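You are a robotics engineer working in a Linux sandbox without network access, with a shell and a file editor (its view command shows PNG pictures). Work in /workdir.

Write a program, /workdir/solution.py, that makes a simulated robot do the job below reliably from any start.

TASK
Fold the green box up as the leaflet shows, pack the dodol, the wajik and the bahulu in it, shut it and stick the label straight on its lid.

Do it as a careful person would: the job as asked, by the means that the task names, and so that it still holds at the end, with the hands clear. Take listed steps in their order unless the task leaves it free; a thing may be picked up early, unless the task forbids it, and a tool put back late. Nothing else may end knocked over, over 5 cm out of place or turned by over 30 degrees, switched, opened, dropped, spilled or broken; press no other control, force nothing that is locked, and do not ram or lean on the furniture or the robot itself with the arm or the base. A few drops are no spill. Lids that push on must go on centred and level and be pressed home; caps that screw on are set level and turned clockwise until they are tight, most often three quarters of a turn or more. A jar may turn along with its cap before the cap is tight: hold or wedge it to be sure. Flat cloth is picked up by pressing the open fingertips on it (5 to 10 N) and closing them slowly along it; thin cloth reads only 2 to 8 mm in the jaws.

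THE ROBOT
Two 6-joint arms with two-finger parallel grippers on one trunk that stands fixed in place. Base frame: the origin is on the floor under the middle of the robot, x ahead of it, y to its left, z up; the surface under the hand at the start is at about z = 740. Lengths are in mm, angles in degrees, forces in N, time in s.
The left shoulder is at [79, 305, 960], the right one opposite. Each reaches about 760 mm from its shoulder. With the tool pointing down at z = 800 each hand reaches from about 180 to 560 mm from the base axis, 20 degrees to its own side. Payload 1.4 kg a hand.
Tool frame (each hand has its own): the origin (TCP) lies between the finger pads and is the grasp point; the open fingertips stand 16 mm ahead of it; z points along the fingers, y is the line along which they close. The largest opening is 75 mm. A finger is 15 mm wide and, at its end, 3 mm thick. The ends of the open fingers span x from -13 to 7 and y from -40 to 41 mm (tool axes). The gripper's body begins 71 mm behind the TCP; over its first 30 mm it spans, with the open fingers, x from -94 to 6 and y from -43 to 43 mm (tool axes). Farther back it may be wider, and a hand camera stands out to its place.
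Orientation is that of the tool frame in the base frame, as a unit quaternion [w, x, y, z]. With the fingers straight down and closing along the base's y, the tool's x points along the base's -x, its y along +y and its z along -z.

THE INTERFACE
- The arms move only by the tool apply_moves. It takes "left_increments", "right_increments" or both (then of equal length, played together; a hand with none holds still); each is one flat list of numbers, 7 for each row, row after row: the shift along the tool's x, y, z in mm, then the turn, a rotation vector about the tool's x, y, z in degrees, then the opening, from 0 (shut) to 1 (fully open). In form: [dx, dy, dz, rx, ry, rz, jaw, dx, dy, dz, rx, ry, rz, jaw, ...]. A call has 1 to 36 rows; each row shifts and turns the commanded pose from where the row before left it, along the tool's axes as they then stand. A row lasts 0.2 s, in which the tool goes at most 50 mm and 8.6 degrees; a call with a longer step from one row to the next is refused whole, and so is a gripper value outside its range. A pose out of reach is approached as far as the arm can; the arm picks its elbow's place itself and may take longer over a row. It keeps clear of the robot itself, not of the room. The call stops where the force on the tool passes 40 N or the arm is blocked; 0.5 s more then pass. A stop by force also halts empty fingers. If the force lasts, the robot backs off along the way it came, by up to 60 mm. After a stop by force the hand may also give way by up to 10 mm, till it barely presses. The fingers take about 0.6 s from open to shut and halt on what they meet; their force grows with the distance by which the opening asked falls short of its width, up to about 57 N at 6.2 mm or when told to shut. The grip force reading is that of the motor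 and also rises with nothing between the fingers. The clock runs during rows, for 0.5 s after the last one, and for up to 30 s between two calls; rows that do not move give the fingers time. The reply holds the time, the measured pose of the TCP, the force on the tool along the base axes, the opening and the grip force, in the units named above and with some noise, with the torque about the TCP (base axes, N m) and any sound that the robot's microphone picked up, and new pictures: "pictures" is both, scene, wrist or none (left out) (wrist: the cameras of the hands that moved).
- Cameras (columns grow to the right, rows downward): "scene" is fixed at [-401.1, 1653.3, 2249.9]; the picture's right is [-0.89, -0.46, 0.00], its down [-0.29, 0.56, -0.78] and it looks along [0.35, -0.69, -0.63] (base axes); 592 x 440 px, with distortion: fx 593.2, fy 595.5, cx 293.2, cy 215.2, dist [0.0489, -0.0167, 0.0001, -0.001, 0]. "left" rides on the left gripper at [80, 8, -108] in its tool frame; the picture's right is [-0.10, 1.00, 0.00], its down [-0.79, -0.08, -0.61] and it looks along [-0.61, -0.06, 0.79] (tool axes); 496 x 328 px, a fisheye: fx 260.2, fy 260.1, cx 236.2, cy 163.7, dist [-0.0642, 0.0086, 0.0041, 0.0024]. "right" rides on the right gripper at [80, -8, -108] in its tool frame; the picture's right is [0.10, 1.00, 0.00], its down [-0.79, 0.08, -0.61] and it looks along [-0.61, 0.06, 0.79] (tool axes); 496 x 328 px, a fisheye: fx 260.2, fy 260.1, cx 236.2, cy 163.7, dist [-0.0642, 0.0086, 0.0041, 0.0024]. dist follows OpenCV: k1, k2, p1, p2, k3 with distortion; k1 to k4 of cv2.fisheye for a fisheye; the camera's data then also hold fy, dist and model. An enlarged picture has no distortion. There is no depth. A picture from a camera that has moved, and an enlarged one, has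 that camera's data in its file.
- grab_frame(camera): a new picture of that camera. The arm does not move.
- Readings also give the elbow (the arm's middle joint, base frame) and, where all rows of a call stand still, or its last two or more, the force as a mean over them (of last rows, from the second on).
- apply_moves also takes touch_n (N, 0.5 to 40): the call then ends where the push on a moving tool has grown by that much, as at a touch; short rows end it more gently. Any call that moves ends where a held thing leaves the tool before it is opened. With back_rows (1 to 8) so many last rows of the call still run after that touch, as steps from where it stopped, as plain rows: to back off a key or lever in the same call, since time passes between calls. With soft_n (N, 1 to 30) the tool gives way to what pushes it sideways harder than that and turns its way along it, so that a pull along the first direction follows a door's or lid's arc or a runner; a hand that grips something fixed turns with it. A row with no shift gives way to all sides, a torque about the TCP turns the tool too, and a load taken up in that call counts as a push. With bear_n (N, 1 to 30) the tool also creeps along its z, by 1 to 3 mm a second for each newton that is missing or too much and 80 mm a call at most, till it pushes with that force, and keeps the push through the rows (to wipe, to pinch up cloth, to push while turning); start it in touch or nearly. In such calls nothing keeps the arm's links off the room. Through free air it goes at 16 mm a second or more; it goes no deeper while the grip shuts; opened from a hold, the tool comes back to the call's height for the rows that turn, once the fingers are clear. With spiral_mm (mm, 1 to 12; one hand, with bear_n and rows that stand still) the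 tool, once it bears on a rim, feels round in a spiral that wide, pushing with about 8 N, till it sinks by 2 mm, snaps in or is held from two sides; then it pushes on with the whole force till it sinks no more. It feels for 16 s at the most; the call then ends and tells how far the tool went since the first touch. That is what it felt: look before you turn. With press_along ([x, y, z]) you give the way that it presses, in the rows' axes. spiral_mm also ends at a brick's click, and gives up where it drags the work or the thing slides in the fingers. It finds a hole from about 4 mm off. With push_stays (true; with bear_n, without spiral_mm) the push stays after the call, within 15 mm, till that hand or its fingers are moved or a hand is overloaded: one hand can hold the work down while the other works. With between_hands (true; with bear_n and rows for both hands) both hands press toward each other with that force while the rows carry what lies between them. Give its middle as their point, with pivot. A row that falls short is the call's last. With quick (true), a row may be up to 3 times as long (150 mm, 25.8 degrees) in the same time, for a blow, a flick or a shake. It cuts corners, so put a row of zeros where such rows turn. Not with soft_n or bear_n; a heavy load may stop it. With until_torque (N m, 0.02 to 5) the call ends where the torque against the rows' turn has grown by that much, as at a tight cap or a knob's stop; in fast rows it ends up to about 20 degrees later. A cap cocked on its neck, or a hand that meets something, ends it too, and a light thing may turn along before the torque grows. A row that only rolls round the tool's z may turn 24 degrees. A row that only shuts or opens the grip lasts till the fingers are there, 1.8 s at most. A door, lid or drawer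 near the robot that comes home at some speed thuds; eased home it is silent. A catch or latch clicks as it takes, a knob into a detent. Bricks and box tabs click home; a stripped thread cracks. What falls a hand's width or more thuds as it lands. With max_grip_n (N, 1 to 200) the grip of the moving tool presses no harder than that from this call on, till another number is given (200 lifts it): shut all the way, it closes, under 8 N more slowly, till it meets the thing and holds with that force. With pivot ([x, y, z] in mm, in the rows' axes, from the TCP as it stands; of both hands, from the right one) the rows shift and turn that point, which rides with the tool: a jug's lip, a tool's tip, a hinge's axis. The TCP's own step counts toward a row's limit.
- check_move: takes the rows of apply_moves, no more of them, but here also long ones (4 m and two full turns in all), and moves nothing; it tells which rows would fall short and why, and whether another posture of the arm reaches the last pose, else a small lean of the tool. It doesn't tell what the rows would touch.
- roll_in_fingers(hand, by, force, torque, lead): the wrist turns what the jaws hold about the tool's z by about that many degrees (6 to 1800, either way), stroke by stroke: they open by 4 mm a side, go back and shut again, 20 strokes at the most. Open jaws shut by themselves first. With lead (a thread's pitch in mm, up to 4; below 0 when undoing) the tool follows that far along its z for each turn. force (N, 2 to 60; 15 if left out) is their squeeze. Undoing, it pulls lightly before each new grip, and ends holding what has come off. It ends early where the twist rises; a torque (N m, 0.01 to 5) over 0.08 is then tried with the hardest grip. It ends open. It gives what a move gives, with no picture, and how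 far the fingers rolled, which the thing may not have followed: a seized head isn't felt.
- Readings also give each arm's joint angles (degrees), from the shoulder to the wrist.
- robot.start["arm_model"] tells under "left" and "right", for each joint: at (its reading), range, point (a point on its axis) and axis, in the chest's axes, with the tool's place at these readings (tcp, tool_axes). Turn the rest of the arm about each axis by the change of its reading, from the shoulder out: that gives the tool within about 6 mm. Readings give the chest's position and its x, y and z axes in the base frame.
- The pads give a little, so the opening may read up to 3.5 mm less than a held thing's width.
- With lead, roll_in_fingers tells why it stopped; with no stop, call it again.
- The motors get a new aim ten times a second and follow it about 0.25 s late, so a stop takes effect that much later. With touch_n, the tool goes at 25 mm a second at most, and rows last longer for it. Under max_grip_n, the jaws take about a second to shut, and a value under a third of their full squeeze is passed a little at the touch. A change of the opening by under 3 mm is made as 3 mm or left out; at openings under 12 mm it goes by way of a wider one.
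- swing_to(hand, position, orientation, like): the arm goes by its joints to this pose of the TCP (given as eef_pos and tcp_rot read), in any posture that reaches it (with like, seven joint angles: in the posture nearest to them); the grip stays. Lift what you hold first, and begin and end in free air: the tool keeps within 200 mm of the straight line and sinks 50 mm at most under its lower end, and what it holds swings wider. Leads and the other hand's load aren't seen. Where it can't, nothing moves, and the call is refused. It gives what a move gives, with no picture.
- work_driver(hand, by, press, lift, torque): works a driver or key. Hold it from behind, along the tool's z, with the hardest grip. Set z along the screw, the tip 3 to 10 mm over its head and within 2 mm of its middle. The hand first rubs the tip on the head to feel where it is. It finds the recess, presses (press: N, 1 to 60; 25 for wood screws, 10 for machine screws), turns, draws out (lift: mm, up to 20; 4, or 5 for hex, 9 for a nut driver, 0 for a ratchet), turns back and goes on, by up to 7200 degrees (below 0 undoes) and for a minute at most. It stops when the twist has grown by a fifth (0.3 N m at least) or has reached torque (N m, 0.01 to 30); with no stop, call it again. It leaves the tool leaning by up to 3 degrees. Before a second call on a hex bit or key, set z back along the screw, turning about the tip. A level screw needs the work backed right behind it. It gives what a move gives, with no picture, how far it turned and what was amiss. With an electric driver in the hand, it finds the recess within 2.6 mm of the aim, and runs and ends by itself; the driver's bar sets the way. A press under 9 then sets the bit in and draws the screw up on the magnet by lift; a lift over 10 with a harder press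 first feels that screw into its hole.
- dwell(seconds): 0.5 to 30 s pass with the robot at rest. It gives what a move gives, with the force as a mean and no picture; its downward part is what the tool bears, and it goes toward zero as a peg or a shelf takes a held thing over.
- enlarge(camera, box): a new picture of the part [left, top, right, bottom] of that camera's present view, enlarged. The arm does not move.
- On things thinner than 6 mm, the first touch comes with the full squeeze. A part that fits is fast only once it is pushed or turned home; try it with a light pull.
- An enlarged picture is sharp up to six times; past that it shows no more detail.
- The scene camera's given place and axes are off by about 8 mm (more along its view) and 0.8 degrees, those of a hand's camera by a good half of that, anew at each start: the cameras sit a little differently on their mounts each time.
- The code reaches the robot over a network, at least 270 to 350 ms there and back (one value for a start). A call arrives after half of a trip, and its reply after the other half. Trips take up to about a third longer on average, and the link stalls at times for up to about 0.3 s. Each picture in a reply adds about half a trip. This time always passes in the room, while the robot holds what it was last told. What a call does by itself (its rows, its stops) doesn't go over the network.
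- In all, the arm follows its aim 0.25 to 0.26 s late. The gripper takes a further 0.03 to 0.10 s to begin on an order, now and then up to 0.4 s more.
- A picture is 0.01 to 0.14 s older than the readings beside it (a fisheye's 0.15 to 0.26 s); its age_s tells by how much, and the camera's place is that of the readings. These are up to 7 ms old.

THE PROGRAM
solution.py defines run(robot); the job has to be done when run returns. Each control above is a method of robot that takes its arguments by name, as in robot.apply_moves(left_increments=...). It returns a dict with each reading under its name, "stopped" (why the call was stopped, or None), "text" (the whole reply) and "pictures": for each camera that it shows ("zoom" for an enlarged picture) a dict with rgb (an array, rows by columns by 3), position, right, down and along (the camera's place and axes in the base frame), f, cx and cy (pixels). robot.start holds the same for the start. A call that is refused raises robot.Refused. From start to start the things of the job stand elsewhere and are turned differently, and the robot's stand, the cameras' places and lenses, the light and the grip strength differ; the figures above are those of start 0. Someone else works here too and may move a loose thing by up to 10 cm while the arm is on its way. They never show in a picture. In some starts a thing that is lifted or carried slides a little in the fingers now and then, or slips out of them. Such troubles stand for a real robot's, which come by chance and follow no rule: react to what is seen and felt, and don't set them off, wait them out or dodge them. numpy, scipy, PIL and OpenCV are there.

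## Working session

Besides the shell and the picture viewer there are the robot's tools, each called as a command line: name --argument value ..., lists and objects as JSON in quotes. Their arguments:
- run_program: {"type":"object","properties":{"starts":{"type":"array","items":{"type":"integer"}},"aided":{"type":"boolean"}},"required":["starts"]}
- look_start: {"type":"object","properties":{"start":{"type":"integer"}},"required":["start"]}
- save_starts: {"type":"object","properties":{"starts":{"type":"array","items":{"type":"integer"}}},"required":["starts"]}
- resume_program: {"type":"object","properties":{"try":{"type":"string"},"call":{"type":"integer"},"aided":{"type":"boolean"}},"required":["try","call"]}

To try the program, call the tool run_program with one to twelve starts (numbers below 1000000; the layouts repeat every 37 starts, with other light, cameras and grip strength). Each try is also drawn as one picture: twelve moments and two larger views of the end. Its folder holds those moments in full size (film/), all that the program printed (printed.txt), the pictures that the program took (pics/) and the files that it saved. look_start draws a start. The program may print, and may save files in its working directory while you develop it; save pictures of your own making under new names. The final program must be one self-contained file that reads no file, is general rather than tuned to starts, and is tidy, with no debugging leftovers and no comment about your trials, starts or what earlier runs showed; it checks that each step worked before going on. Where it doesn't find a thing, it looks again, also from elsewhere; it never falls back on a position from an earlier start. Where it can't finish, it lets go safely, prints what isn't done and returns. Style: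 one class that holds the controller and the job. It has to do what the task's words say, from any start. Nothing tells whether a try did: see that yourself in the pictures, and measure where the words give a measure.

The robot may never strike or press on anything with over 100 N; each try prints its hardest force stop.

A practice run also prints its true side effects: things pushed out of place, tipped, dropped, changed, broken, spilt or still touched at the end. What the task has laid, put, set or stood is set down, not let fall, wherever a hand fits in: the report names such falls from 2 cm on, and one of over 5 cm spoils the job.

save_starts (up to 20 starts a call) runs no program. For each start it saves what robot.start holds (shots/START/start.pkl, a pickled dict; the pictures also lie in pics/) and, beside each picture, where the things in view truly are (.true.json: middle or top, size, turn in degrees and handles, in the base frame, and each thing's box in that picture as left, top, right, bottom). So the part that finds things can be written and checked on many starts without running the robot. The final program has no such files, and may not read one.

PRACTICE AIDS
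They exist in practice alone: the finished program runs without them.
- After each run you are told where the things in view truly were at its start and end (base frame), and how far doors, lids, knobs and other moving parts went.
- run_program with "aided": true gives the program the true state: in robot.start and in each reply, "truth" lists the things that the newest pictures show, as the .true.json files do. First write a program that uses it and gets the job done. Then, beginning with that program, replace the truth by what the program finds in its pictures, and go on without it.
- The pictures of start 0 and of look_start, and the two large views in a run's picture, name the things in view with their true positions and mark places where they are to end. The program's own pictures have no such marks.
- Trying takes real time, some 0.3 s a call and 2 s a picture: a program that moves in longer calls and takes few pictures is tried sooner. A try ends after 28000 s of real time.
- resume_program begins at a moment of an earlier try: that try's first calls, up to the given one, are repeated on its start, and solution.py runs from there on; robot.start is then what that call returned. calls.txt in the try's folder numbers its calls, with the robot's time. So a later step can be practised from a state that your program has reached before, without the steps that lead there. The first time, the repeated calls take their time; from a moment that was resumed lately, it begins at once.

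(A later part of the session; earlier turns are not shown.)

```bash
cd /workdir && cat > e10.py <<'E'
def lever(b,h,B,p,d,L,x,top=50,f=8,press=15):
    d=unit([*d,0]); Z=np.array([0,0,1.]); s=np.sign(np.cross([0,0,-1.],x)@d)
    lv=lambda a,w,z=3:tool(B,(*p,z),d*sn(a)-Z*cs(a),x=x,off=(0,-s*w/2,16))
    b.do(**{h:[dict(G=lv(-2,75,50),jaw=1),dict(G=lv(-2,75,12),step=15),dict(G=lv(-2,75),F=(0,0,-press),at=(0,-s*25,16),n=3)]},pictures='wrist'); b.state('down',h)
    b.do(**{h:[dict(G=lv(-2,L),jaw=0,n=6)]},max_grip_n=f); b.state('shut',h)
    for a in (6,15,30,top):
        b.do(**{h:[dict(G=lv(a,L),at=(0,-s*L/2,16),n=2)]},pictures='wrist' if a in(15,top) else None); b.state('lv%d'%a,h)
    b.do(**{h:[dict(G=lv(top,75),jaw=1,n=3),lv(25,75),dict(F=(0,0,0),at=(0,0,16)),lv(10,75,60)]},max_grip_n=200); b.state('rel',h)
def run(robot):
    b=Bot2(robot,CAL9); B=b.box()
    try:
        def sp(x,z,th): return tool(B,(-x,0,z),(sn(th),0,-cs(th)),x=(0,-1,0),off=(0,37.5,16))
        def arc(ph,r,th): return sp(98.3+r*cs(ph)+1.5*sn(ph),1.5+r*sn(ph)-1.5*cs(ph),th)
        b.do(left=T(DOWN,(340,380,950)),right=tool(B,(120,80,150),(0,0,-1),x=(0,-1,0)))
        lever(b,'right',B,(88,80),(1,0),59,(0,-1,0))
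        b.do(right=tool(B,(120,40,150),(0,0,-1),x=(0,-1,0))); B=b.box()
        lever(b,'left',B,(-164,0),(-1,0),68,(0,-1,0)); B=b.box()
        a0=ang(b,'left inner wall')
        if a0<8: return
        hold=lambda z:tool(B,(80,0,z),(-sn(35),0,-cs(35)),x=(0,-1,0))
        b.do(right=[dict(G=hold(80),jaw=0),dict(G=hold(12),step=15),dict(G=hold(3),F=(0,0,-15),n=3)],left=[sp(250,60,50),sp(245,15,50),dict(G=sp(240,2,50),n=3),dict(G=sp(200,3,50),step=7)],pictures='wrist'); b.state('under','left')
        cur=3
        th=lambda a:np.clip(70-a,0,50)
        r=lambda a:max(100-a*.8,50)
        for ph,hold_s,back in ((95,0,20),(95,0,20),(95,20,25),(150,0,55),(170,0,65),(190,0,70),(190,10,70)):
            b.do(left=[arc(a,r(a),th(a)) for a in np.linspace(cur,ph,int((ph-cur)/7)+1)],pictures='wrist' if ph>=170 else None); b.state('lift%d'%ph,'left')
            if hold_s: b.note(robot.dwell(seconds=hold_s)); b.state('held','left')
            cur=back
            b.do(left=[arc(a,r(a),th(a)) for a in np.linspace(ph,cur,int((ph-cur)/7)+1)]); b.state('back%d'%cur,'left')
        b.note(robot.dwell(seconds=10)); b.state('dwell','left')
    except RuntimeError: pass
    finally: b.save()
E
cat lib0.py lib1.py e10.py > solution.py
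```

```text
(no output)
```

run_program --starts '[9]' --aided true

```text
start 9: the program ran to its end; ended at 147 s after 34 calls; force stops 0; side effects: raya box is still touched; raya box left inner is still touched; picture: runs/017_start9/film.png
truly, at the start (base frame, mm): green box middle [311.0, 24.0, 741.0], turned -86.0 degrees; dodol middle [483.0, 202.0, 749.0], turned -97.0 degrees; green box inside top [315.0, 25.0, 743.0], turned -86.0 degrees; wajik middle [446.0, 346.0, 749.0], turned 127.0 degrees; bahulu middle [280.0, 440.0, 749.0], turned -47.0 degrees; label middle [361.0, -349.0, 815.0], turned -69.0 degrees; green box right front ear middle [234.0, -99.0, 741.0], turned to -0.0 degrees (shut 90.0, open 0.0); green box right outer wall middle [319.0, -105.0, 741.0], turned to -0.0 degrees (shut 90.0, open 0.0); green box front wall middle [226.0, 19.0, 741.0], turned to 0.0 degrees (shut 90.0, open 0.0); green box right wall top middle [321.0, -140.0, 741.0], turned to 0.0 degrees (shut 90.0, open 0.0); green box left inner wall middle [299.0, 223.0, 741.0], turned to 0.0 degrees (shut 90.0, open 0.0); green box right inner wall middle [323.0, -174.0, 741.0], turned to 0.0 degrees (shut 90.0, open 0.0); green box right back ear middle [402.0, -89.0, 741.0], turned to 0.0 degrees (shut 90.0, open 0.0); green box left wall top middle [301.0, 189.0, 741.0], turned to 0.0 degrees (shut 90.0, open 0.0); green box back wall middle [396.0, 30.0, 741.0], turned to -0.0 degrees (shut 90.0, open 0.0); green box left outer wall middle [303.0, 154.0, 741.0], turned to -0.0 degrees (shut 90.0, open 0.0)
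truly, at the end (base frame, mm): green box middle [332.0, 47.0, 741.0], turned -85.0 degrees; dodol middle [478.0, 252.0, 749.0], turned -67.0 degrees; green box inside top [336.0, 47.0, 743.0], turned -85.0 degrees; wajik middle [446.0, 346.0, 749.0], turned 127.0 degrees; bahulu middle [280.0, 440.0, 749.0], turned -47.0 degrees; label middle [361.0, -349.0, 815.0], turned -69.0 degrees; green box left wall top middle [324.0, 137.0, 808.0], turned to 1.2 degrees (shut 90.0, open 0.0); green box left inner wall middle [324.0, 131.0, 841.0], turned to 3.2 degrees (shut 90.0, open 0.0); green box left outer wall middle [323.0, 141.0, 773.0], turned to 96.5 degrees (shut 90.0, open 0.0); green box right outer wall middle [343.0, -82.0, 742.0], turned to 0.0 degrees (shut 90.0, open 0.0); green box right wall top middle [346.0, -117.0, 742.0], turned to -0.0 degrees (shut 90.0, open 0.0); green box right front ear middle [258.0, -78.0, 742.0], turned to 0.0 degrees (shut 90.0, open 0.0); green box right back ear middle [426.0, -64.0, 743.0], turned to 2.7 degrees (shut 90.0, open 0.0); green box right inner wall middle [349.0, -151.0, 742.0], turned to 0.0 degrees (shut 90.0, open 0.0); green box left back ear middle [405.0, 173.0, 742.0], turned to 0.0 degrees (shut 90.0, open 0.0); green box left front ear middle [238.0, 158.0, 742.0], turned to 0.0 degrees (shut 90.0, open 0.0)
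truly, parts that move: green box right front ear turns from 90 (shut) to 0 (open) degrees: -0 at the start, -0 to -0 on the way, 0 at the end; green box right outer wall turns from 90 (shut) to 0 (open) degrees: -0 at the start, -0 to 0.1 on the way, 0 at the end; green box front wall turns from 90 (shut) to 0 (open) degrees: 0 at the start, 0 to 0 on the way, -0 at the end; green box right wall top turns from 90 (shut) to 0 (open) degrees: 0 at the start, 0 to 0 on the way, -0 at the end; green box left inner wall turns from 90 (shut) to 0 (open) degrees: 0 at the start, -2 to 51.1 on the way, 3.2 at the end; green box right inner wall turns from 90 (shut) to 0 (open) degrees: 0 at the start, 0 to 0 on the way, 0 at the end; green box right back ear turns from 90 (shut) to 0 (open) degrees: 0 at the start, 0 to 9.4 on the way, 2.7 at the end; green box left wall top turns from 90 (shut) to 0 (open) degrees: 0 at the start, -2.4 to 8.3 on the way, 1.2 at the end
```

```bash
cd /workdir && cat $(ls -d runs/* | tail -1)/out.txt
```

```text
[2] down t=5.0 | r tip[129.1  74.   -1.6] err[ 3.6 -6.  -3.3] F[ 0.5 -0.2 17. ] w74.9 B311,24,742,-86,0
[3] shut t=7.2 | r tip[117.7  75.4  -0.9] err[ 2.7 -6.7 -2.9] F[ 1.5 -0.8 17. ] w56.2 B311,23,742,-87,0
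[4] lv6 t=8.6 | r tip[118.5  76.2   3.1] err[ 3.6 -5.9 -3. ] F[ 0.9 -1.2 13.3] w53.4 B311,23,742,-87,0 rbe=9.4
[5] lv15 t=10.7 | r tip[113.4  77.4   5.6] err[ 0.4 -3.7 -5. ] F[-1.7  1.2 11.5] w35.8 B312,22,742,-87,0 rbe=3.1
[6] lv30 t=12.3 | r tip[103.4  77.4   3.1] err[ -4.1  -2.1 -14.7] F[ 0.2 -3.2  9.2] w9.4 B312,18,742,-86,0 rbe=3.1
UNREACH right [397.9 -72.  773.2] [ 42.6  77.   36.4  88.  117.6  45.4] 8
UNREACH right [397.7 -68.4 774.6] [ 44.2  95.    2.1  88.  121.4  49.6] 53
UNREACH right [397.4 -64.9 775.9] [ 45.7  95.3   2.1  88.  124.7  54.1] 89
[7] lv50 t=14.0 | r tip[90.3 88.1  1.6] err[-30.8  53.3 -24. ] F[  6.1 -10.5  24.8] w0.0 B347,38,742,-82,0 rbe=0.6
UNREACH right [397.5 -66.6 777.9] [ 45.5  95.1   2.1  88.  124.8  53.9] 89
UNREACH right [397.7 -68.3 780. ] [ 45.4  94.9   2.1  88.  124.9  53.8] 89
UNREACH right [397.8 -70.  782. ] [ 45.2  94.7   2.1  88.  125.   53.7] 88
UNREACH right [398.  -73.7 780.1] [ 43.8  81.5  27.   88.  121.9  49.4] 120
UNREACH right [398.3 -77.5 778. ] [ 42.3  75.8  38.1  88.  118.3  45.3] 8
[8] rel t=17.6 | r tip[147.2  53.1  65.4] err[ 0.9 -0.8 -1.1] F[-1.5  2.1  0.5] w75.0 B333,46,742,-85,0 rbe=2.6
[10] down t=23.0 | l tip[-203.6   -3.5    0.9] err[-2.1 -3.5 -0.8] F[-3.1 -1.4 18. ] w74.9 B333,46,742,-85,0 rbe=2.6
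[11] shut t=25.2 | l tip[-198.6   -3.1    0.5] err[-1.6 -3.  -1.3] F[-3.1 -1.4 17.7] w64.5 B333,47,742,-85,0 rbe=2.6
[12] lv6 t=26.6 | l tip[-198.    -2.7    5.5] err[-1.2 -2.6 -1. ] F[-3.1 -1.3 16.8] w64.3 B333,47,742,-85,0 liw=6.8 lwt=2.1 rbe=2.6
[13] lv15 t=28.3 | l tip[-196.5   -2.2   11. ] err[-0.7 -2.1 -0.8] F[-2.1 -1.5 17. ] w63.0 B333,47,742,-85,0 liw=13.1 lwt=5.7 rbe=2.6
[14] lv30 t=30.5 | l tip[-191.3   -2.3   17.9] err[ 1.2 -2.2 -2.1] F[-1.5 -1.  15.5] w62.2 B333,47,742,-85,0 liw=26.1 lwt=8.3 rbe=2.6
[15] lv50 t=32.5 | l tip[-182.5   -2.8   23.8] err[ 2.3 -2.7 -5.3] F[-1.4 -1.6 15. ] w60.5 B333,47,742,-85,0 liw=51.1 lwt=4.6 rbe=2.6
[16] rel t=35.7 | l tip[-199.6   -3.1   65.6] err[ 0.2 -4.  -0.9] F[1.9 2.  0.5] w75.0 B332,47,742,-85,0 liw=22.6 rbe=2.7
[17] under t=40.8 | l tip[-176.    -2.6   30.6] err[-0.1 -2.6 -1.2] F[-1.3  0.8  0.7] w75.0 B332,47,741,-85,0 liw=22.7 lwt=0.5 rbe=2.7
[18] lift95 t=46.0 | l tip[-72.2  -2.6  53.7] err[-14.3  -2.6   2.3] F[-2.5 -0.3  3.3] w75.0 B332,47,741,-85,0 liw=13.0 low=82.2 lwt=-1.7 rbe=2.7
[19] back20 t=50.3 | l tip[-155.1   -0.5   54.4] err[-1.4 -0.5 -3.1] F[ 0.5 -0.5  0.9] w75.0 B332,47,741,-85,0 liw=21.2 low=39.2 lwt=0.6 rbe=2.7
[20] lift95 t=54.7 | l tip[-69.9  -0.7  54.2] err[-12.   -0.7   2.7] F[-2.4  0.1  3.5] w75.0 B332,47,741,-85,0 liw=11.7 low=84.2 lwt=-2.3 rbe=2.7
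[21] back20 t=59.0 | l tip[-152.4   -1.2   55.4] err[ 1.2 -1.2 -2.1] F[ 0.9 -1.7  0.7] w75.0 B332,47,741,-85,0 liw=21.3 low=42.2 lwt=0.7 rbe=2.7
[22] lift95 t=63.4 | l tip[-69.9   0.3  53.9] err[-12.    0.3   2.4] F[-2.4 -1.8  1.7] w75.0 B332,47,741,-85,0 liw=12.2 low=84.3 lwt=-2.2 rbe=2.7
[23] held t=84.2 | l tip[-68.8   0.1  54. ] err[-10.9   0.1   2.5] F[-2.3  0.1  3.1] w75.0 B332,47,741,-85,0 liw=11.7 low=85.2 lwt=-2.4 rbe=2.7
[24] back25 t=87.3 | l tip[-145.3   -6.    56.4] err[-0.3 -6.  -4.1] F[ 0.3 -1.3  1.2] w75.0 B332,47,741,-85,0 liw=21.5 low=47.6 lwt=0.5 rbe=2.7
[25] lift150 t=93.1 | l tip[-28.3  -1.   29.8] err[-10.  -1.   2.] F[-3.  -2.4  4.6] w75.0 B332,47,741,-85,0 liw=-2.0 low=139.1 lwt=0.6 rbe=2.7
[26] back55 t=97.2 | l tip[-95.2  -3.4  58.7] err[ 0.3 -3.4  2.5] F[0.9 0.6 1.6] w75.0 B332,47,741,-85,0 liw=2.4 low=79.5 lwt=1.1 rbe=2.7
[27] lift170 t=102.0 | l tip[-23.9  -3.4  30.4] err[-12.1  -3.4  18.8] F[-3.7 -1.2 12.9] w75.0 B332,47,741,-85,0 liw=1.3 low=141.3 lwt=0.4 rbe=2.7
[28] back65 t=106.2 | l tip[-80.3  -0.7  57. ] err[ 3.1 -0.7  7.5] F[0.8 0.9 3.9] w75.0 B332,47,741,-85,0 liw=1.8 low=91.6 lwt=0.8 rbe=2.7
[29] lift190 t=110.7 | l tip[-31.2  -4.5  23.7] err[-19.9  -4.5  29.4] F[-2.3  1.3 16.1] w75.0 B332,47,741,-85,0 liw=3.4 low=141.4 lwt=1.5 rbe=2.7
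[30] back70 t=115.5 | l tip[-77.8   1.2  54.5] err[1.5 1.2 6.5] F[1.1 1.  3.2] w75.0 B332,47,741,-85,0 liw=3.3 low=95.2 lwt=1.4 rbe=2.7
[31] lift190 t=120.0 | l tip[-27.8  -1.6  26.1] err[-16.5  -1.6  31.8] F[-3.2  1.  19.3] w75.0 B332,47,741,-85,0 liw=3.2 low=141.7 lwt=1.2 rbe=2.7
[32] held t=131.2 | l tip[-30.   -2.1  24.2] err[-18.7  -2.1  29.9] F[-3.1  1.  17. ] w75.0 B332,47,741,-85,0 liw=3.2 low=141.5 lwt=1.2 rbe=2.7
[33] back70 t=135.7 | l tip[-80.6   0.1  51.9] err[-1.2  0.1  3.9] F[1.6 1.5 1.5] w75.0 B332,47,741,-85,0 liw=3.2 low=96.7 lwt=1.2 rbe=2.7
[34] dwell t=146.6 | l tip[-81.   -0.1  51.9] err[-1.7 -0.1  3.9] F[1.1 0.5 1.3] w75.0 B332,47,741,-85,0 liw=3.2 low=96.5 lwt=1.2 rbe=2.7
```

```bash
cd /workdir
ls runs/017_start9/film runs/017_start9/pics | grep png | tr '\n' ' '; python3 mont.py v/a.png 4 0.9 $(ls runs/017_start9/pics/*.png | tail -n +4 | grep -v -e 'xx' | head -12)
```

```text
00_0s.png 01_11s.png 02_18s.png 03_28s.png 04_41s.png 05_46s.png 06_63s.png 07_84s.png 08_102s.png 09_120s.png 10_131s.png 11_147s.png 000_left.png 000_right.png 000_scene.png 002_right.png 006_right.png 009_right.png 013_left.png 017_left.png 020_left.png 023_left.png 023_right.png 039_left.png 042_left.png 045_left.png 
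```

View /workdir/v/a.png

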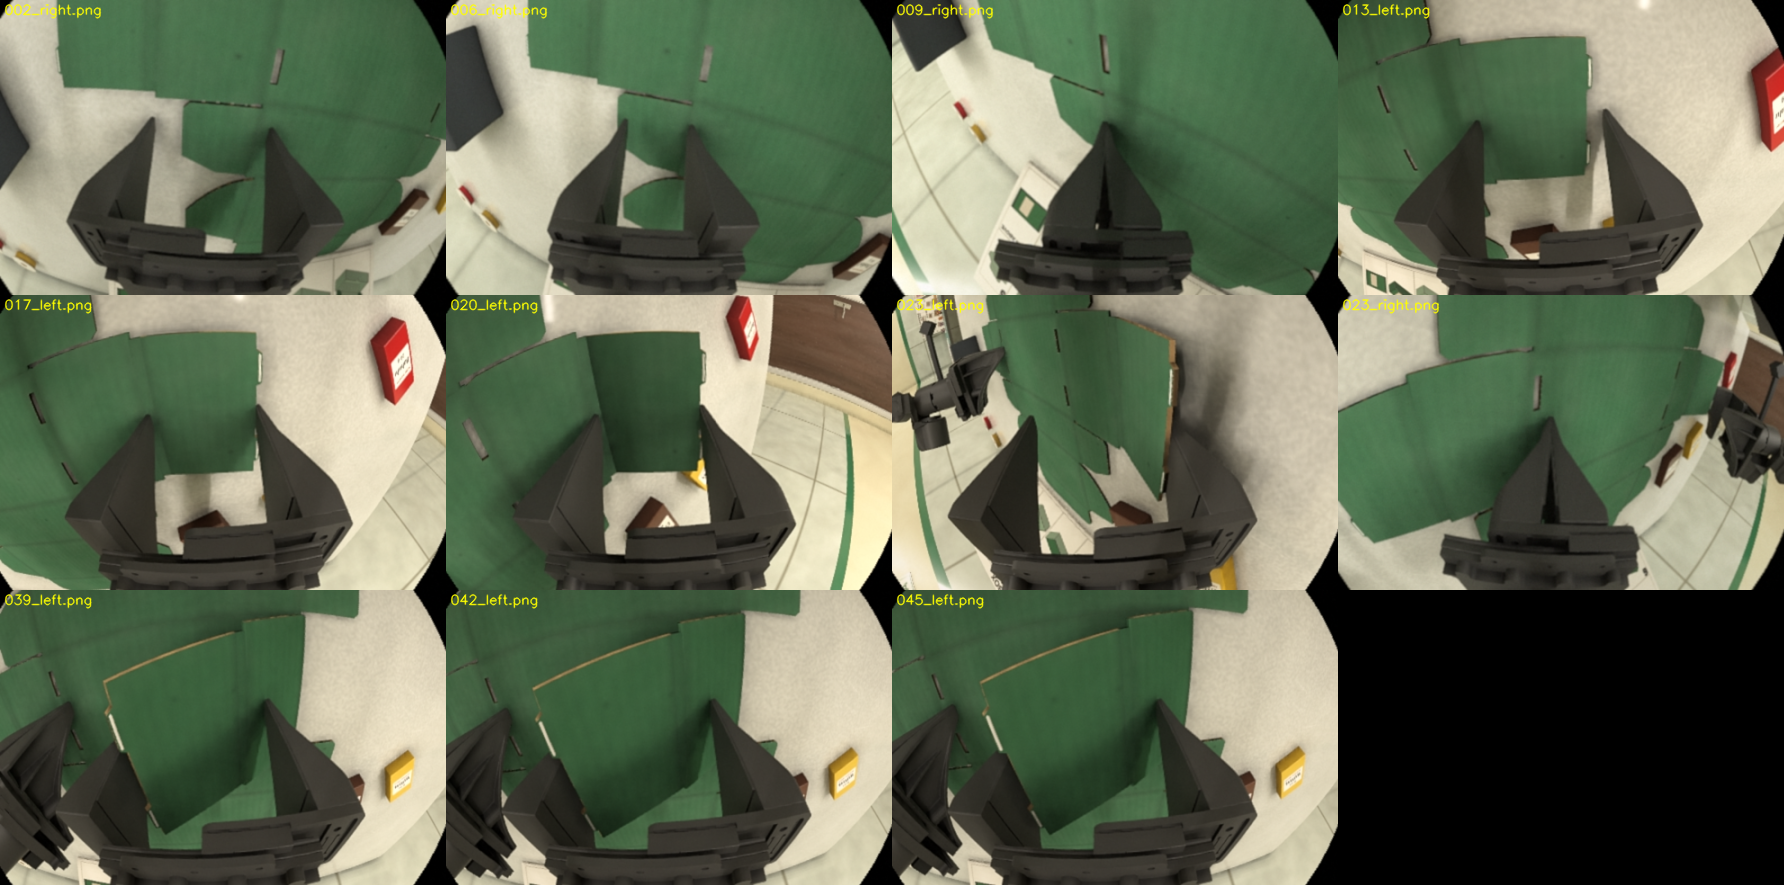

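View /workdir/runs/017_start9/film.png

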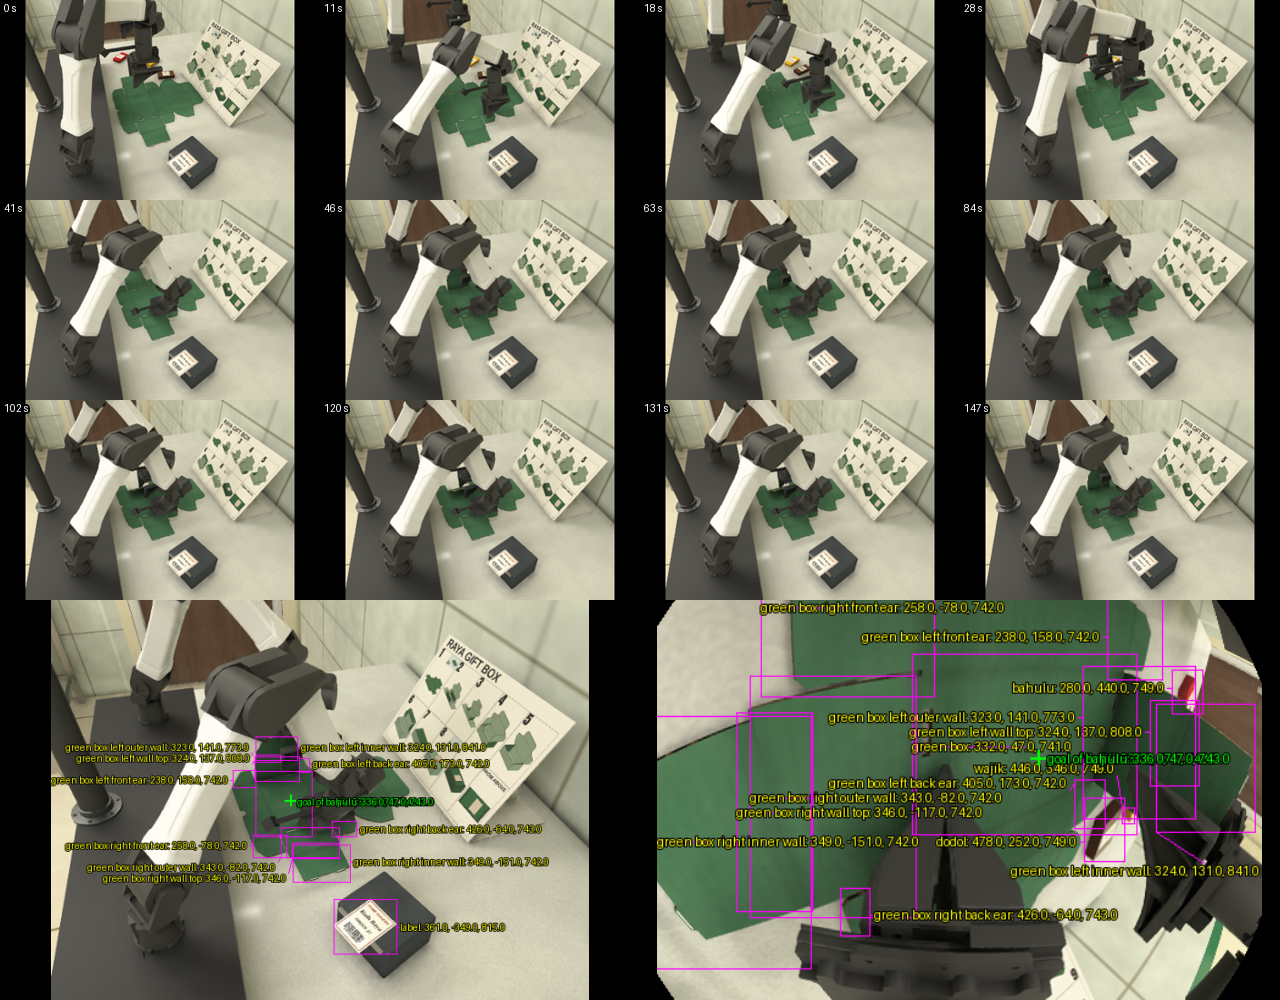

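```bash
cd /workdir && python3 - <<'E'
s=open('e10.py').read()
s=s[:s.index('def run')]+'''def run(robot):
    b=Bot2(robot,CAL9); B=b.box()
    try:
        b.do(right=T(DOWN,(330,-260,950)))
        b.do(left=tool(B,(-45,-40,150),(0,0,-1),x=(-1,0,0)))
        lever(b,'left',B,(-45,-50),(0,-1),66,(-1,0,0),top=45); B=b.box()
        a0=ang(b,'front wall')
        if a0<8: return
        hold=lambda z:tool(B,(80,40,z),(-sn(40),0,-cs(40)),x=(0,-1,0))
        def tp(y,z,x=-65): return tool(B,(x,y,z),(sn(12),0,-cs(12)),x=(-1,0,0))
        e=lambda a,dy=0,dz=0,r=63:tp(-54.1-r*cs(a)+dy,1.5+r*sn(a)+dz)
        f=lambda a:e(a,-3*sn(a),-3*cs(a),52)
        b.do(left=[dict(G=tp(-124,50),jaw=0),tp(-124,5)],right=[dict(G=hold(120),jaw=0),hold(60),dict(G=hold(12),step=15),dict(G=hold(3),F=(0,0,-15),n=3)]); b.state('hold','left','right')
        b.do(left=[e(a,-1,-12) for a in np.arange(a0,71,6)]); b.state('70','left')
        cur=80
        for ph,hs,back,F in ((135,0,55,0),(150,0,60,3),(180,0,65,6),(180,10,65,6),(180,30,65,6),(180,0,65,18)):
            b.do(left=[f(a) for a in np.linspace(cur,ph,int((ph-cur)/10)+1)]+[dict(F=(0,0,-F),n=2)],pictures='wrist' if ph==180 and not hs else None); b.state('lift%d'%ph,'left')
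            if hs: b.note(robot.dwell(seconds=hs)); b.state('held','left')
            cur=back
            b.do(left=[dict(F=(0,0,0))]+[f(a) for a in np.linspace(ph,cur,int((ph-cur)/12)+1)]); b.state('back%d'%cur,'left')
        b.note(robot.dwell(seconds=15)); b.state('dwell','left')
    except RuntimeError: pass
    finally: b.save()
'''
open('e11.py','w').write(s)
E
cat lib0.py lib1.py e11.py > solution.py
```

```text
(no output)
```

run_program --starts '[9]' --aided true

```text
start 9: the program ran to its end; ended at 9 s after 3 calls; force stops 0; side effects: none; picture: runs/018_start9/film.png
truly, at the start (base frame, mm): green box middle [311.0, 24.0, 741.0], turned -86.0 degrees; dodol middle [483.0, 202.0, 749.0], turned -97.0 degrees; green box inside top [315.0, 25.0, 743.0], turned -86.0 degrees; wajik middle [446.0, 346.0, 749.0], turned 127.0 degrees; bahulu middle [280.0, 440.0, 749.0], turned -47.0 degrees; label middle [361.0, -349.0, 815.0], turned -69.0 degrees; green box right front ear middle [234.0, -99.0, 741.0], turned to -0.0 degrees (shut 90.0, open 0.0); green box right outer wall middle [319.0, -105.0, 741.0], turned to -0.0 degrees (shut 90.0, open 0.0); green box front wall middle [226.0, 19.0, 741.0], turned to 0.0 degrees (shut 90.0, open 0.0); green box right wall top middle [321.0, -140.0, 741.0], turned to 0.0 degrees (shut 90.0, open 0.0); green box left inner wall middle [299.0, 223.0, 741.0], turned to 0.0 degrees (shut 90.0, open 0.0); green box right inner wall middle [323.0, -174.0, 741.0], turned to 0.0 degrees (shut 90.0, open 0.0); green box right back ear middle [402.0, -89.0, 741.0], turned to 0.0 degrees (shut 90.0, open 0.0); green box left wall top middle [301.0, 189.0, 741.0], turned to 0.0 degrees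 (shut 90.0, open 0.0); green box back wall middle [396.0, 30.0, 741.0], turned to -0.0 degrees (shut 90.0, open 0.0); green box left outer wall middle [303.0, 154.0, 741.0], turned to -0.0 degrees (shut 90.0, open 0.0)
truly, at the end (base frame, mm): green box middle [311.0, 24.0, 741.0], turned -86.0 degrees; dodol middle [483.0, 202.0, 749.0], turned -97.0 degrees; green box inside top [315.0, 25.0, 743.0], turned -86.0 degrees; wajik middle [446.0, 346.0, 749.0], turned 127.0 degrees; bahulu middle [280.0, 440.0, 749.0], turned -47.0 degrees; label middle [361.0, -349.0, 815.0], turned -69.0 degrees; green box front wall middle [226.0, 19.0, 741.0], turned to 0.0 degrees (shut 90.0, open 0.0); green box left front ear middle [220.0, 138.0, 741.0], turned to -0.0 degrees (shut 90.0, open 0.0); green box left outer wall middle [303.0, 154.0, 741.0], turned to -0.0 degrees (shut 90.0, open 0.0); green box left wall top middle [301.0, 189.0, 741.0], turned to 0.0 degrees (shut 90.0, open 0.0); green box right front ear middle [234.0, -99.0, 741.0], turned to -0.0 degrees (shut 90.0, open 0.0); green box back wall middle [396.0, 30.0, 741.0], turned to -0.0 degrees (shut 90.0, open 0.0); green box left inner wall middle [299.0, 223.0, 741.0], turned to 0.0 degrees (shut 90.0, open 0.0); green box left back ear middle [388.0, 148.0, 741.0], turned to 0.0 degrees (shut 90.0, open 0.0); green box right outer wall middle [319.0, -105.0, 741.0], turned to -0.0 degrees (shut 90.0, open 0.0); label feeder middle [401.0, -333.0, 777.0], turned -69.0 degrees
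truly, parts that move: green box right front ear turns from 90 (shut) to 0 (open) degrees: -0 at the start, -0 to -0 on the way, -0 at the end; green box right outer wall turns from 90 (shut) to 0 (open) degrees: -0 at the start, -0 to -0 on the way, -0 at the end; green box front wall turns from 90 (shut) to 0 (open) degrees: 0 at the start, 0 to 0 on the way, 0 at the end; green box right wall top turns from 90 (shut) to 0 (open) degrees: 0 at the start, 0 to 0 on the way, 0 at the end; green box left inner wall turns from 90 (shut) to 0 (open) degrees: 0 at the start, 0 to 0 on the way, 0 at the end; green box right inner wall turns from 90 (shut) to 0 (open) degrees: 0 at the start, 0 to 0 on the way, 0 at the end; green box right back ear turns from 90 (shut) to 0 (open) degrees: 0 at the start, 0 to 0 on the way, 0 at the end; green box left wall top turns from 90 (shut) to 0 (open) degrees: 0 at the start, 0 to 0 on the way, 0 at the end
```

```bash
cd /workdir && cat $(ls -d runs/* | tail -1)/out.txt
```

```text
  SHORT left  row 9 (row 9: the arm would meet the robot's body; short by 8.0 mm and 1.0 degrees)
```

```bash
cd /workdir && head -16 runs/017_start9/calls.txt | cut -c1-150; python3 - <<'E'
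s=open('e11.py').read()
s=s.replace("    b=Bot2(robot,CAL9); B=b.box()\n","""    b=Bot2(robot,CAL9); B=b.box()
    L=pickle.load(open('/workdir/runs/017_start9/log.pkl','rb')); e=min(L,key=lambda e:abs(e['t']-robot.start['t'])); b.cmd=e['cmd']; print(e['t'],robot.start['t'])
""")
open('e11.py','w').write(s)
E
cat lib0.py lib1.py e11.py > solution.py
```

```text
1 1.9 s apply_moves
2 5.0 s apply_moves
3 7.2 s apply_moves
4 8.6 s apply_moves
5 10.7 s apply_moves
6 12.3 s apply_moves
7 14.0 s apply_moves
8 17.6 s apply_moves
9 19.3 s apply_moves
10 23.0 s apply_moves
11 25.2 s apply_moves
12 26.6 s apply_moves
13 28.3 s apply_moves
14 30.5 s apply_moves
15 32.5 s apply_moves
16 35.7 s apply_moves
```

resume_program --try "017_start9" --call 9 --aided true

```text
start 9: the program ran to its end; ended at 40 s after 9 calls; force stops 0; side effects: none; picture: runs/019_start9/film.png
truly, at the start (base frame, mm): green box middle [311.0, 24.0, 741.0], turned -86.0 degrees; dodol middle [483.0, 202.0, 749.0], turned -97.0 degrees; green box inside top [315.0, 25.0, 743.0], turned -86.0 degrees; wajik middle [446.0, 346.0, 749.0], turned 127.0 degrees; bahulu middle [280.0, 440.0, 749.0], turned -47.0 degrees; label middle [361.0, -349.0, 815.0], turned -69.0 degrees; green box right front ear middle [234.0, -99.0, 741.0], turned to -0.0 degrees (shut 90.0, open 0.0); green box right outer wall middle [319.0, -105.0, 741.0], turned to -0.0 degrees (shut 90.0, open 0.0); green box front wall middle [226.0, 19.0, 741.0], turned to 0.0 degrees (shut 90.0, open 0.0); green box right wall top middle [321.0, -140.0, 741.0], turned to 0.0 degrees (shut 90.0, open 0.0); green box left inner wall middle [299.0, 223.0, 741.0], turned to 0.0 degrees (shut 90.0, open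 0.0); green box right inner wall middle [323.0, -174.0, 741.0], turned to 0.0 degrees (shut 90.0, open 0.0); green box right back ear middle [402.0, -89.0, 741.0], turned to 0.0 degrees (shut 90.0, open 0.0); green box left wall top middle [301.0, 189.0, 741.0], turned to 0.0 degrees (shut 90.0, open 0.0); green box back wall middle [396.0, 30.0, 741.0], turned to -0.0 degrees (shut 90.0, open 0.0); green box left outer wall middle [303.0, 154.0, 741.0], turned to -0.0 degrees (shut 90.0, open 0.0)
truly, at the end (base frame, mm): green box middle [331.0, 42.0, 742.0], turned -85.0 degrees; dodol middle [478.0, 252.0, 749.0], turned -67.0 degrees; green box inside top [335.0, 43.0, 743.0], turned -85.0 degrees; wajik middle [446.0, 346.0, 749.0], turned 127.0 degrees; bahulu middle [280.0, 440.0, 749.0], turned -47.0 degrees; label middle [361.0, -349.0, 815.0], turned -69.0 degrees; green box front wall middle [246.0, 35.0, 745.0], turned to 6.4 degrees (shut 90.0, open 0.0); green box left front ear middle [237.0, 153.0, 745.0], turned to 0.0 degrees (shut 90.0, open 0.0); green box left outer wall middle [320.0, 172.0, 742.0], turned to 0.0 degrees (shut 90.0, open 0.0); green box left wall top middle [316.0, 206.0, 742.0], turned to -0.0 degrees (shut 90.0, open 0.0); green box right front ear middle [258.0, -83.0, 745.0], turned to 0.0 degrees (shut 90.0, open 0.0); green box left inner wall middle [313.0, 241.0, 742.0], turned to -0.0 degrees (shut 90.0, open 0.0); green box back wall middle [416.0, 50.0, 742.0], turned to -0.0 degrees (shut 90.0, open 0.0); green box left back ear middle [404.0, 168.0, 742.0], turned to 0.0 degrees (shut 90.0, open 0.0); label feeder middle [401.0, -333.0, 777.0], turned -69.0 degrees; green box right outer wall middle [343.0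, -87.0, 742.0], turned to 0.2 degrees (shut 90.0, open 0.0)
truly, parts that move: green box right front ear turns from 90 (shut) to 0 (open) degrees: -0 at the start, -0 to -0 on the way, 0 at the end; green box right outer wall turns from 90 (shut) to 0 (open) degrees: -0 at the start, -0 to 0.5 on the way, 0.2 at the end; green box front wall turns from 90 (shut) to 0 (open) degrees: 0 at the start, 0 to 18.2 on the way, 6.4 at the end; green box right wall top turns from 90 (shut) to 0 (open) degrees: 0 at the start, 0 to 0 on the way, -0 at the end; green box left inner wall turns from 90 (shut) to 0 (open) degrees: 0 at the start, 0 to 0 on the way, -0 at the end; green box right inner wall turns from 90 (shut) to 0 (open) degrees: 0 at the start, 0 to 0 on the way, 0 at the end; green box right back ear turns from 90 (shut) to 0 (open) degrees: 0 at the start, 0 to 9.4 on the way, 2.6 at the end; green box left wall top turns from 90 (shut) to 0 (open) degrees: 0 at the start, 0 to 0 on the way, -0 at the end
```

```bash
cd /workdir && cat $(ls -d runs/* | tail -1)/out.txt
```

```text
19.3 19.3
[3] down t=28.2 | l tip[-48.8 -93.1   0.4] err[-3.8 -5.6 -1.3] F[ 0.3 -2.1 20. ] w74.9 B333,46,742,-85,0
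[4] shut t=30.4 | l tip[-49.3 -87.2   0.8] err[-3.5 -6.3 -1.1] F[-0.8 -2.8 18.6] w64.0 B331,45,742,-85,0
[5] lv6 t=31.7 | l tip[-48.4 -86.5   5.7] err[-2.6 -5.8 -0.7] F[-1.2 -3.4 17.8] w63.7 B331,45,741,-85,0 fw=9.0
[6] lv15 t=33.0 | l tip[-47.2 -84.5  10.4] err[-1.3 -4.7 -1.1] F[-1.8 -4.1 15.6] w63.4 B331,45,741,-85,0 fw=18.2
[7] lv30 t=35.2 | l tip[-42.7 -76.2  12.2] err[ 4.2  1.2 -7.3] F[-1.7  0.  12.1] w43.7 B332,44,742,-85,0 fw=6.2 row=0.5
UNREACH left [267.3  85.4 777.6] [ 36.5  64.   68.9  88.   65.5 -57.1] 14
[8] lv45 t=36.8 | l tip[-41.  -61.    5.3] err[  6.7   9.1 -21.1] F[-1.6 -2.3 12.3] w14.2 B330,43,742,-85,0 fw=6.3
UNREACH left [266.2  85.3 778.7] [ 36.6  63.6  69.3  88.   65.5 -57. ] 13
UNREACH left [265.2  85.2 779.8] [ 36.7  63.3  69.8  88.   65.4 -56.9] 13
UNREACH left [264.1  85.1 780.8] [ 36.7  63.   70.2  88.   65.3 -56.8] 12
[9] rel t=39.9 | l tip[-49.9 -86.   65.1] err[-1.1 -1.4 -1.4] F[1.3 1.5 0. ] w74.9 B331,42,742,-85,0 fw=6.4
```

```bash
cd /workdir
cat > /tmp/f1.py <<'E'
import sys; sys.path.insert(0,'/workdir')
import pickle,cv2,numpy as np
from mont import mont
ims=[]
for n,h in ((0,'left'),(9,'right'),(10,'left'),(14,'right')):
    st=pickle.load(open(f'/workdir/shots/{n}/start.pkl','rb')); c=st['pictures'][h]
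    im=c['rgb'][100:328,40:440,::-1].astype(np.float32)/255
    ims.append((np.clip(im**.55,0,1)*255).astype(np.uint8))
    print({k:(v if k!='rgb' else v.shape) for k,v in c.items()})
mont(ims,'/workdir/v/a.png',2,2.2)
print([k for k in st])
for n in range(0,27,3):
    st=pickle.load(open(f'/workdir/shots/{n}/start.pkl','rb')); print(n,st['left_eef_pos'],st['right_eef_pos'],st['left_grip_width'],st['chest position'])
E
python3 /tmp/f1.py
```

```text
{'position': array([ 259.5,  389.4, 1063.5]), 'right': array([0.1072, 0.9941, 0.0125]), 'down': array([ 0.7828, -0.0921,  0.6154]), 'along': array([ 0.613 , -0.0562, -0.7881]), 'f': 260.2, 'cx': 236.2, 'cy': 163.7, 'fy': 260.1, 'dist': array([-0.0642,  0.0086,  0.0041,  0.0024]), 'model': 'fisheye', 'age_s': 0.169, 'rgb': (328, 496, 3)}
{'position': array([ 188.1,  -57.3, 1063.9]), 'right': array([-0.1027,  0.9946,  0.0191]), 'down': array([0.7857, 0.0694, 0.6147]), 'along': array([ 0.61  ,  0.0782, -0.7886]), 'f': 260.2, 'cx': 236.2, 'cy': 163.7, 'fy': 260.1, 'dist': array([-0.0642,  0.0086,  0.0041,  0.0024]), 'model': 'fisheye', 'age_s': 0.19, 'rgb': (328, 496, 3)}
{'position': array([ 237. ,  345.6, 1063.3]), 'right': array([0.1136, 0.9934, 0.0174]), 'down': array([ 0.7775, -0.0997,  0.621 ]), 'along': array([ 0.6186, -0.057 , -0.7837]), 'f': 260.2, 'cx': 236.2, 'cy': 163.7, 'fy': 260.1, 'dist': array([-0.0642,  0.0086,  0.0041,  0.0024]), 'model': 'fisheye', 'age_s': 0.226, 'rgb': (328, 496, 3)}
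{'position': array([ 221.9, -397.9, 1062. ]), 'right': array([-0.0921,  0.9957, -0.007 ]), 'down': array([0.7984, 0.078 , 0.597 ]), 'along': array([ 0.595 ,  0.0495, -0.8022]), 'f': 260.2, 'cx': 236.2, 'cy': 163.7, 'fy': 260.1, 'dist': array([-0.0642,  0.0086,  0.0041,  0.0024]), 'model': 'fisheye', 'age_s': 0.182, 'rgb': (328, 496, 3)}
['stopped', 'text', 't', 'left_eef_pos', 'left_tcp_rot', 'left_wrist_force', 'left_moment', 'left_grip_width', 'left_gripper_force', 'left_joint angles', 'left_elbow', 'right_eef_pos', 'right_tcp_rot', 'right_wrist_force', 'right_moment', 'right_grip_width', 'right_gripper_force', 'right_joint angles', 'right_elbow', 'chest position', 'chest axes', 'pictures', 'arm_model']
0 [339.7, 382.1, 955.6] [273.7, 26.8, 957.2] 75.0 [-0.2, -0.0, 960.1]
3 [240.7, 488.7, 987.1] [351.2, -487.3, 956.8] 74.9 [0.1, -0.0, 959.8]
6 [359.4, 226.2, 956.0] [323.8, -86.6, 956.8] 75.0 [0.1, -0.0, 959.9]
9 [286.1, 263.9, 986.7] [267.9, -47.5, 956.9] 75.0 [0.0, 0.0, 960.1]
12 [367.0, 302.1, 955.8] [301.3, -391.9, 956.0] 75.0 [-0.1, -0.0, 959.9]
15 [307.9, 250.4, 955.1] [270.7, -22.0, 984.3] 75.0 [0.1, 0.1, 959.9]
18 [346.7, 267.3, 955.7] [287.2, -420.3, 952.7] 75.0 [-0.2, -0.0, 959.9]
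21 [242.2, 482.9, 1020.9] [325.7, -81.5, 956.5] 75.0 [-0.1, 0.1, 959.8]
24 [294.3, 157.6, 1005.3] [309.3, -112.1, 956.7] 75.0 [-0.0, 0.2, 960.0]
```

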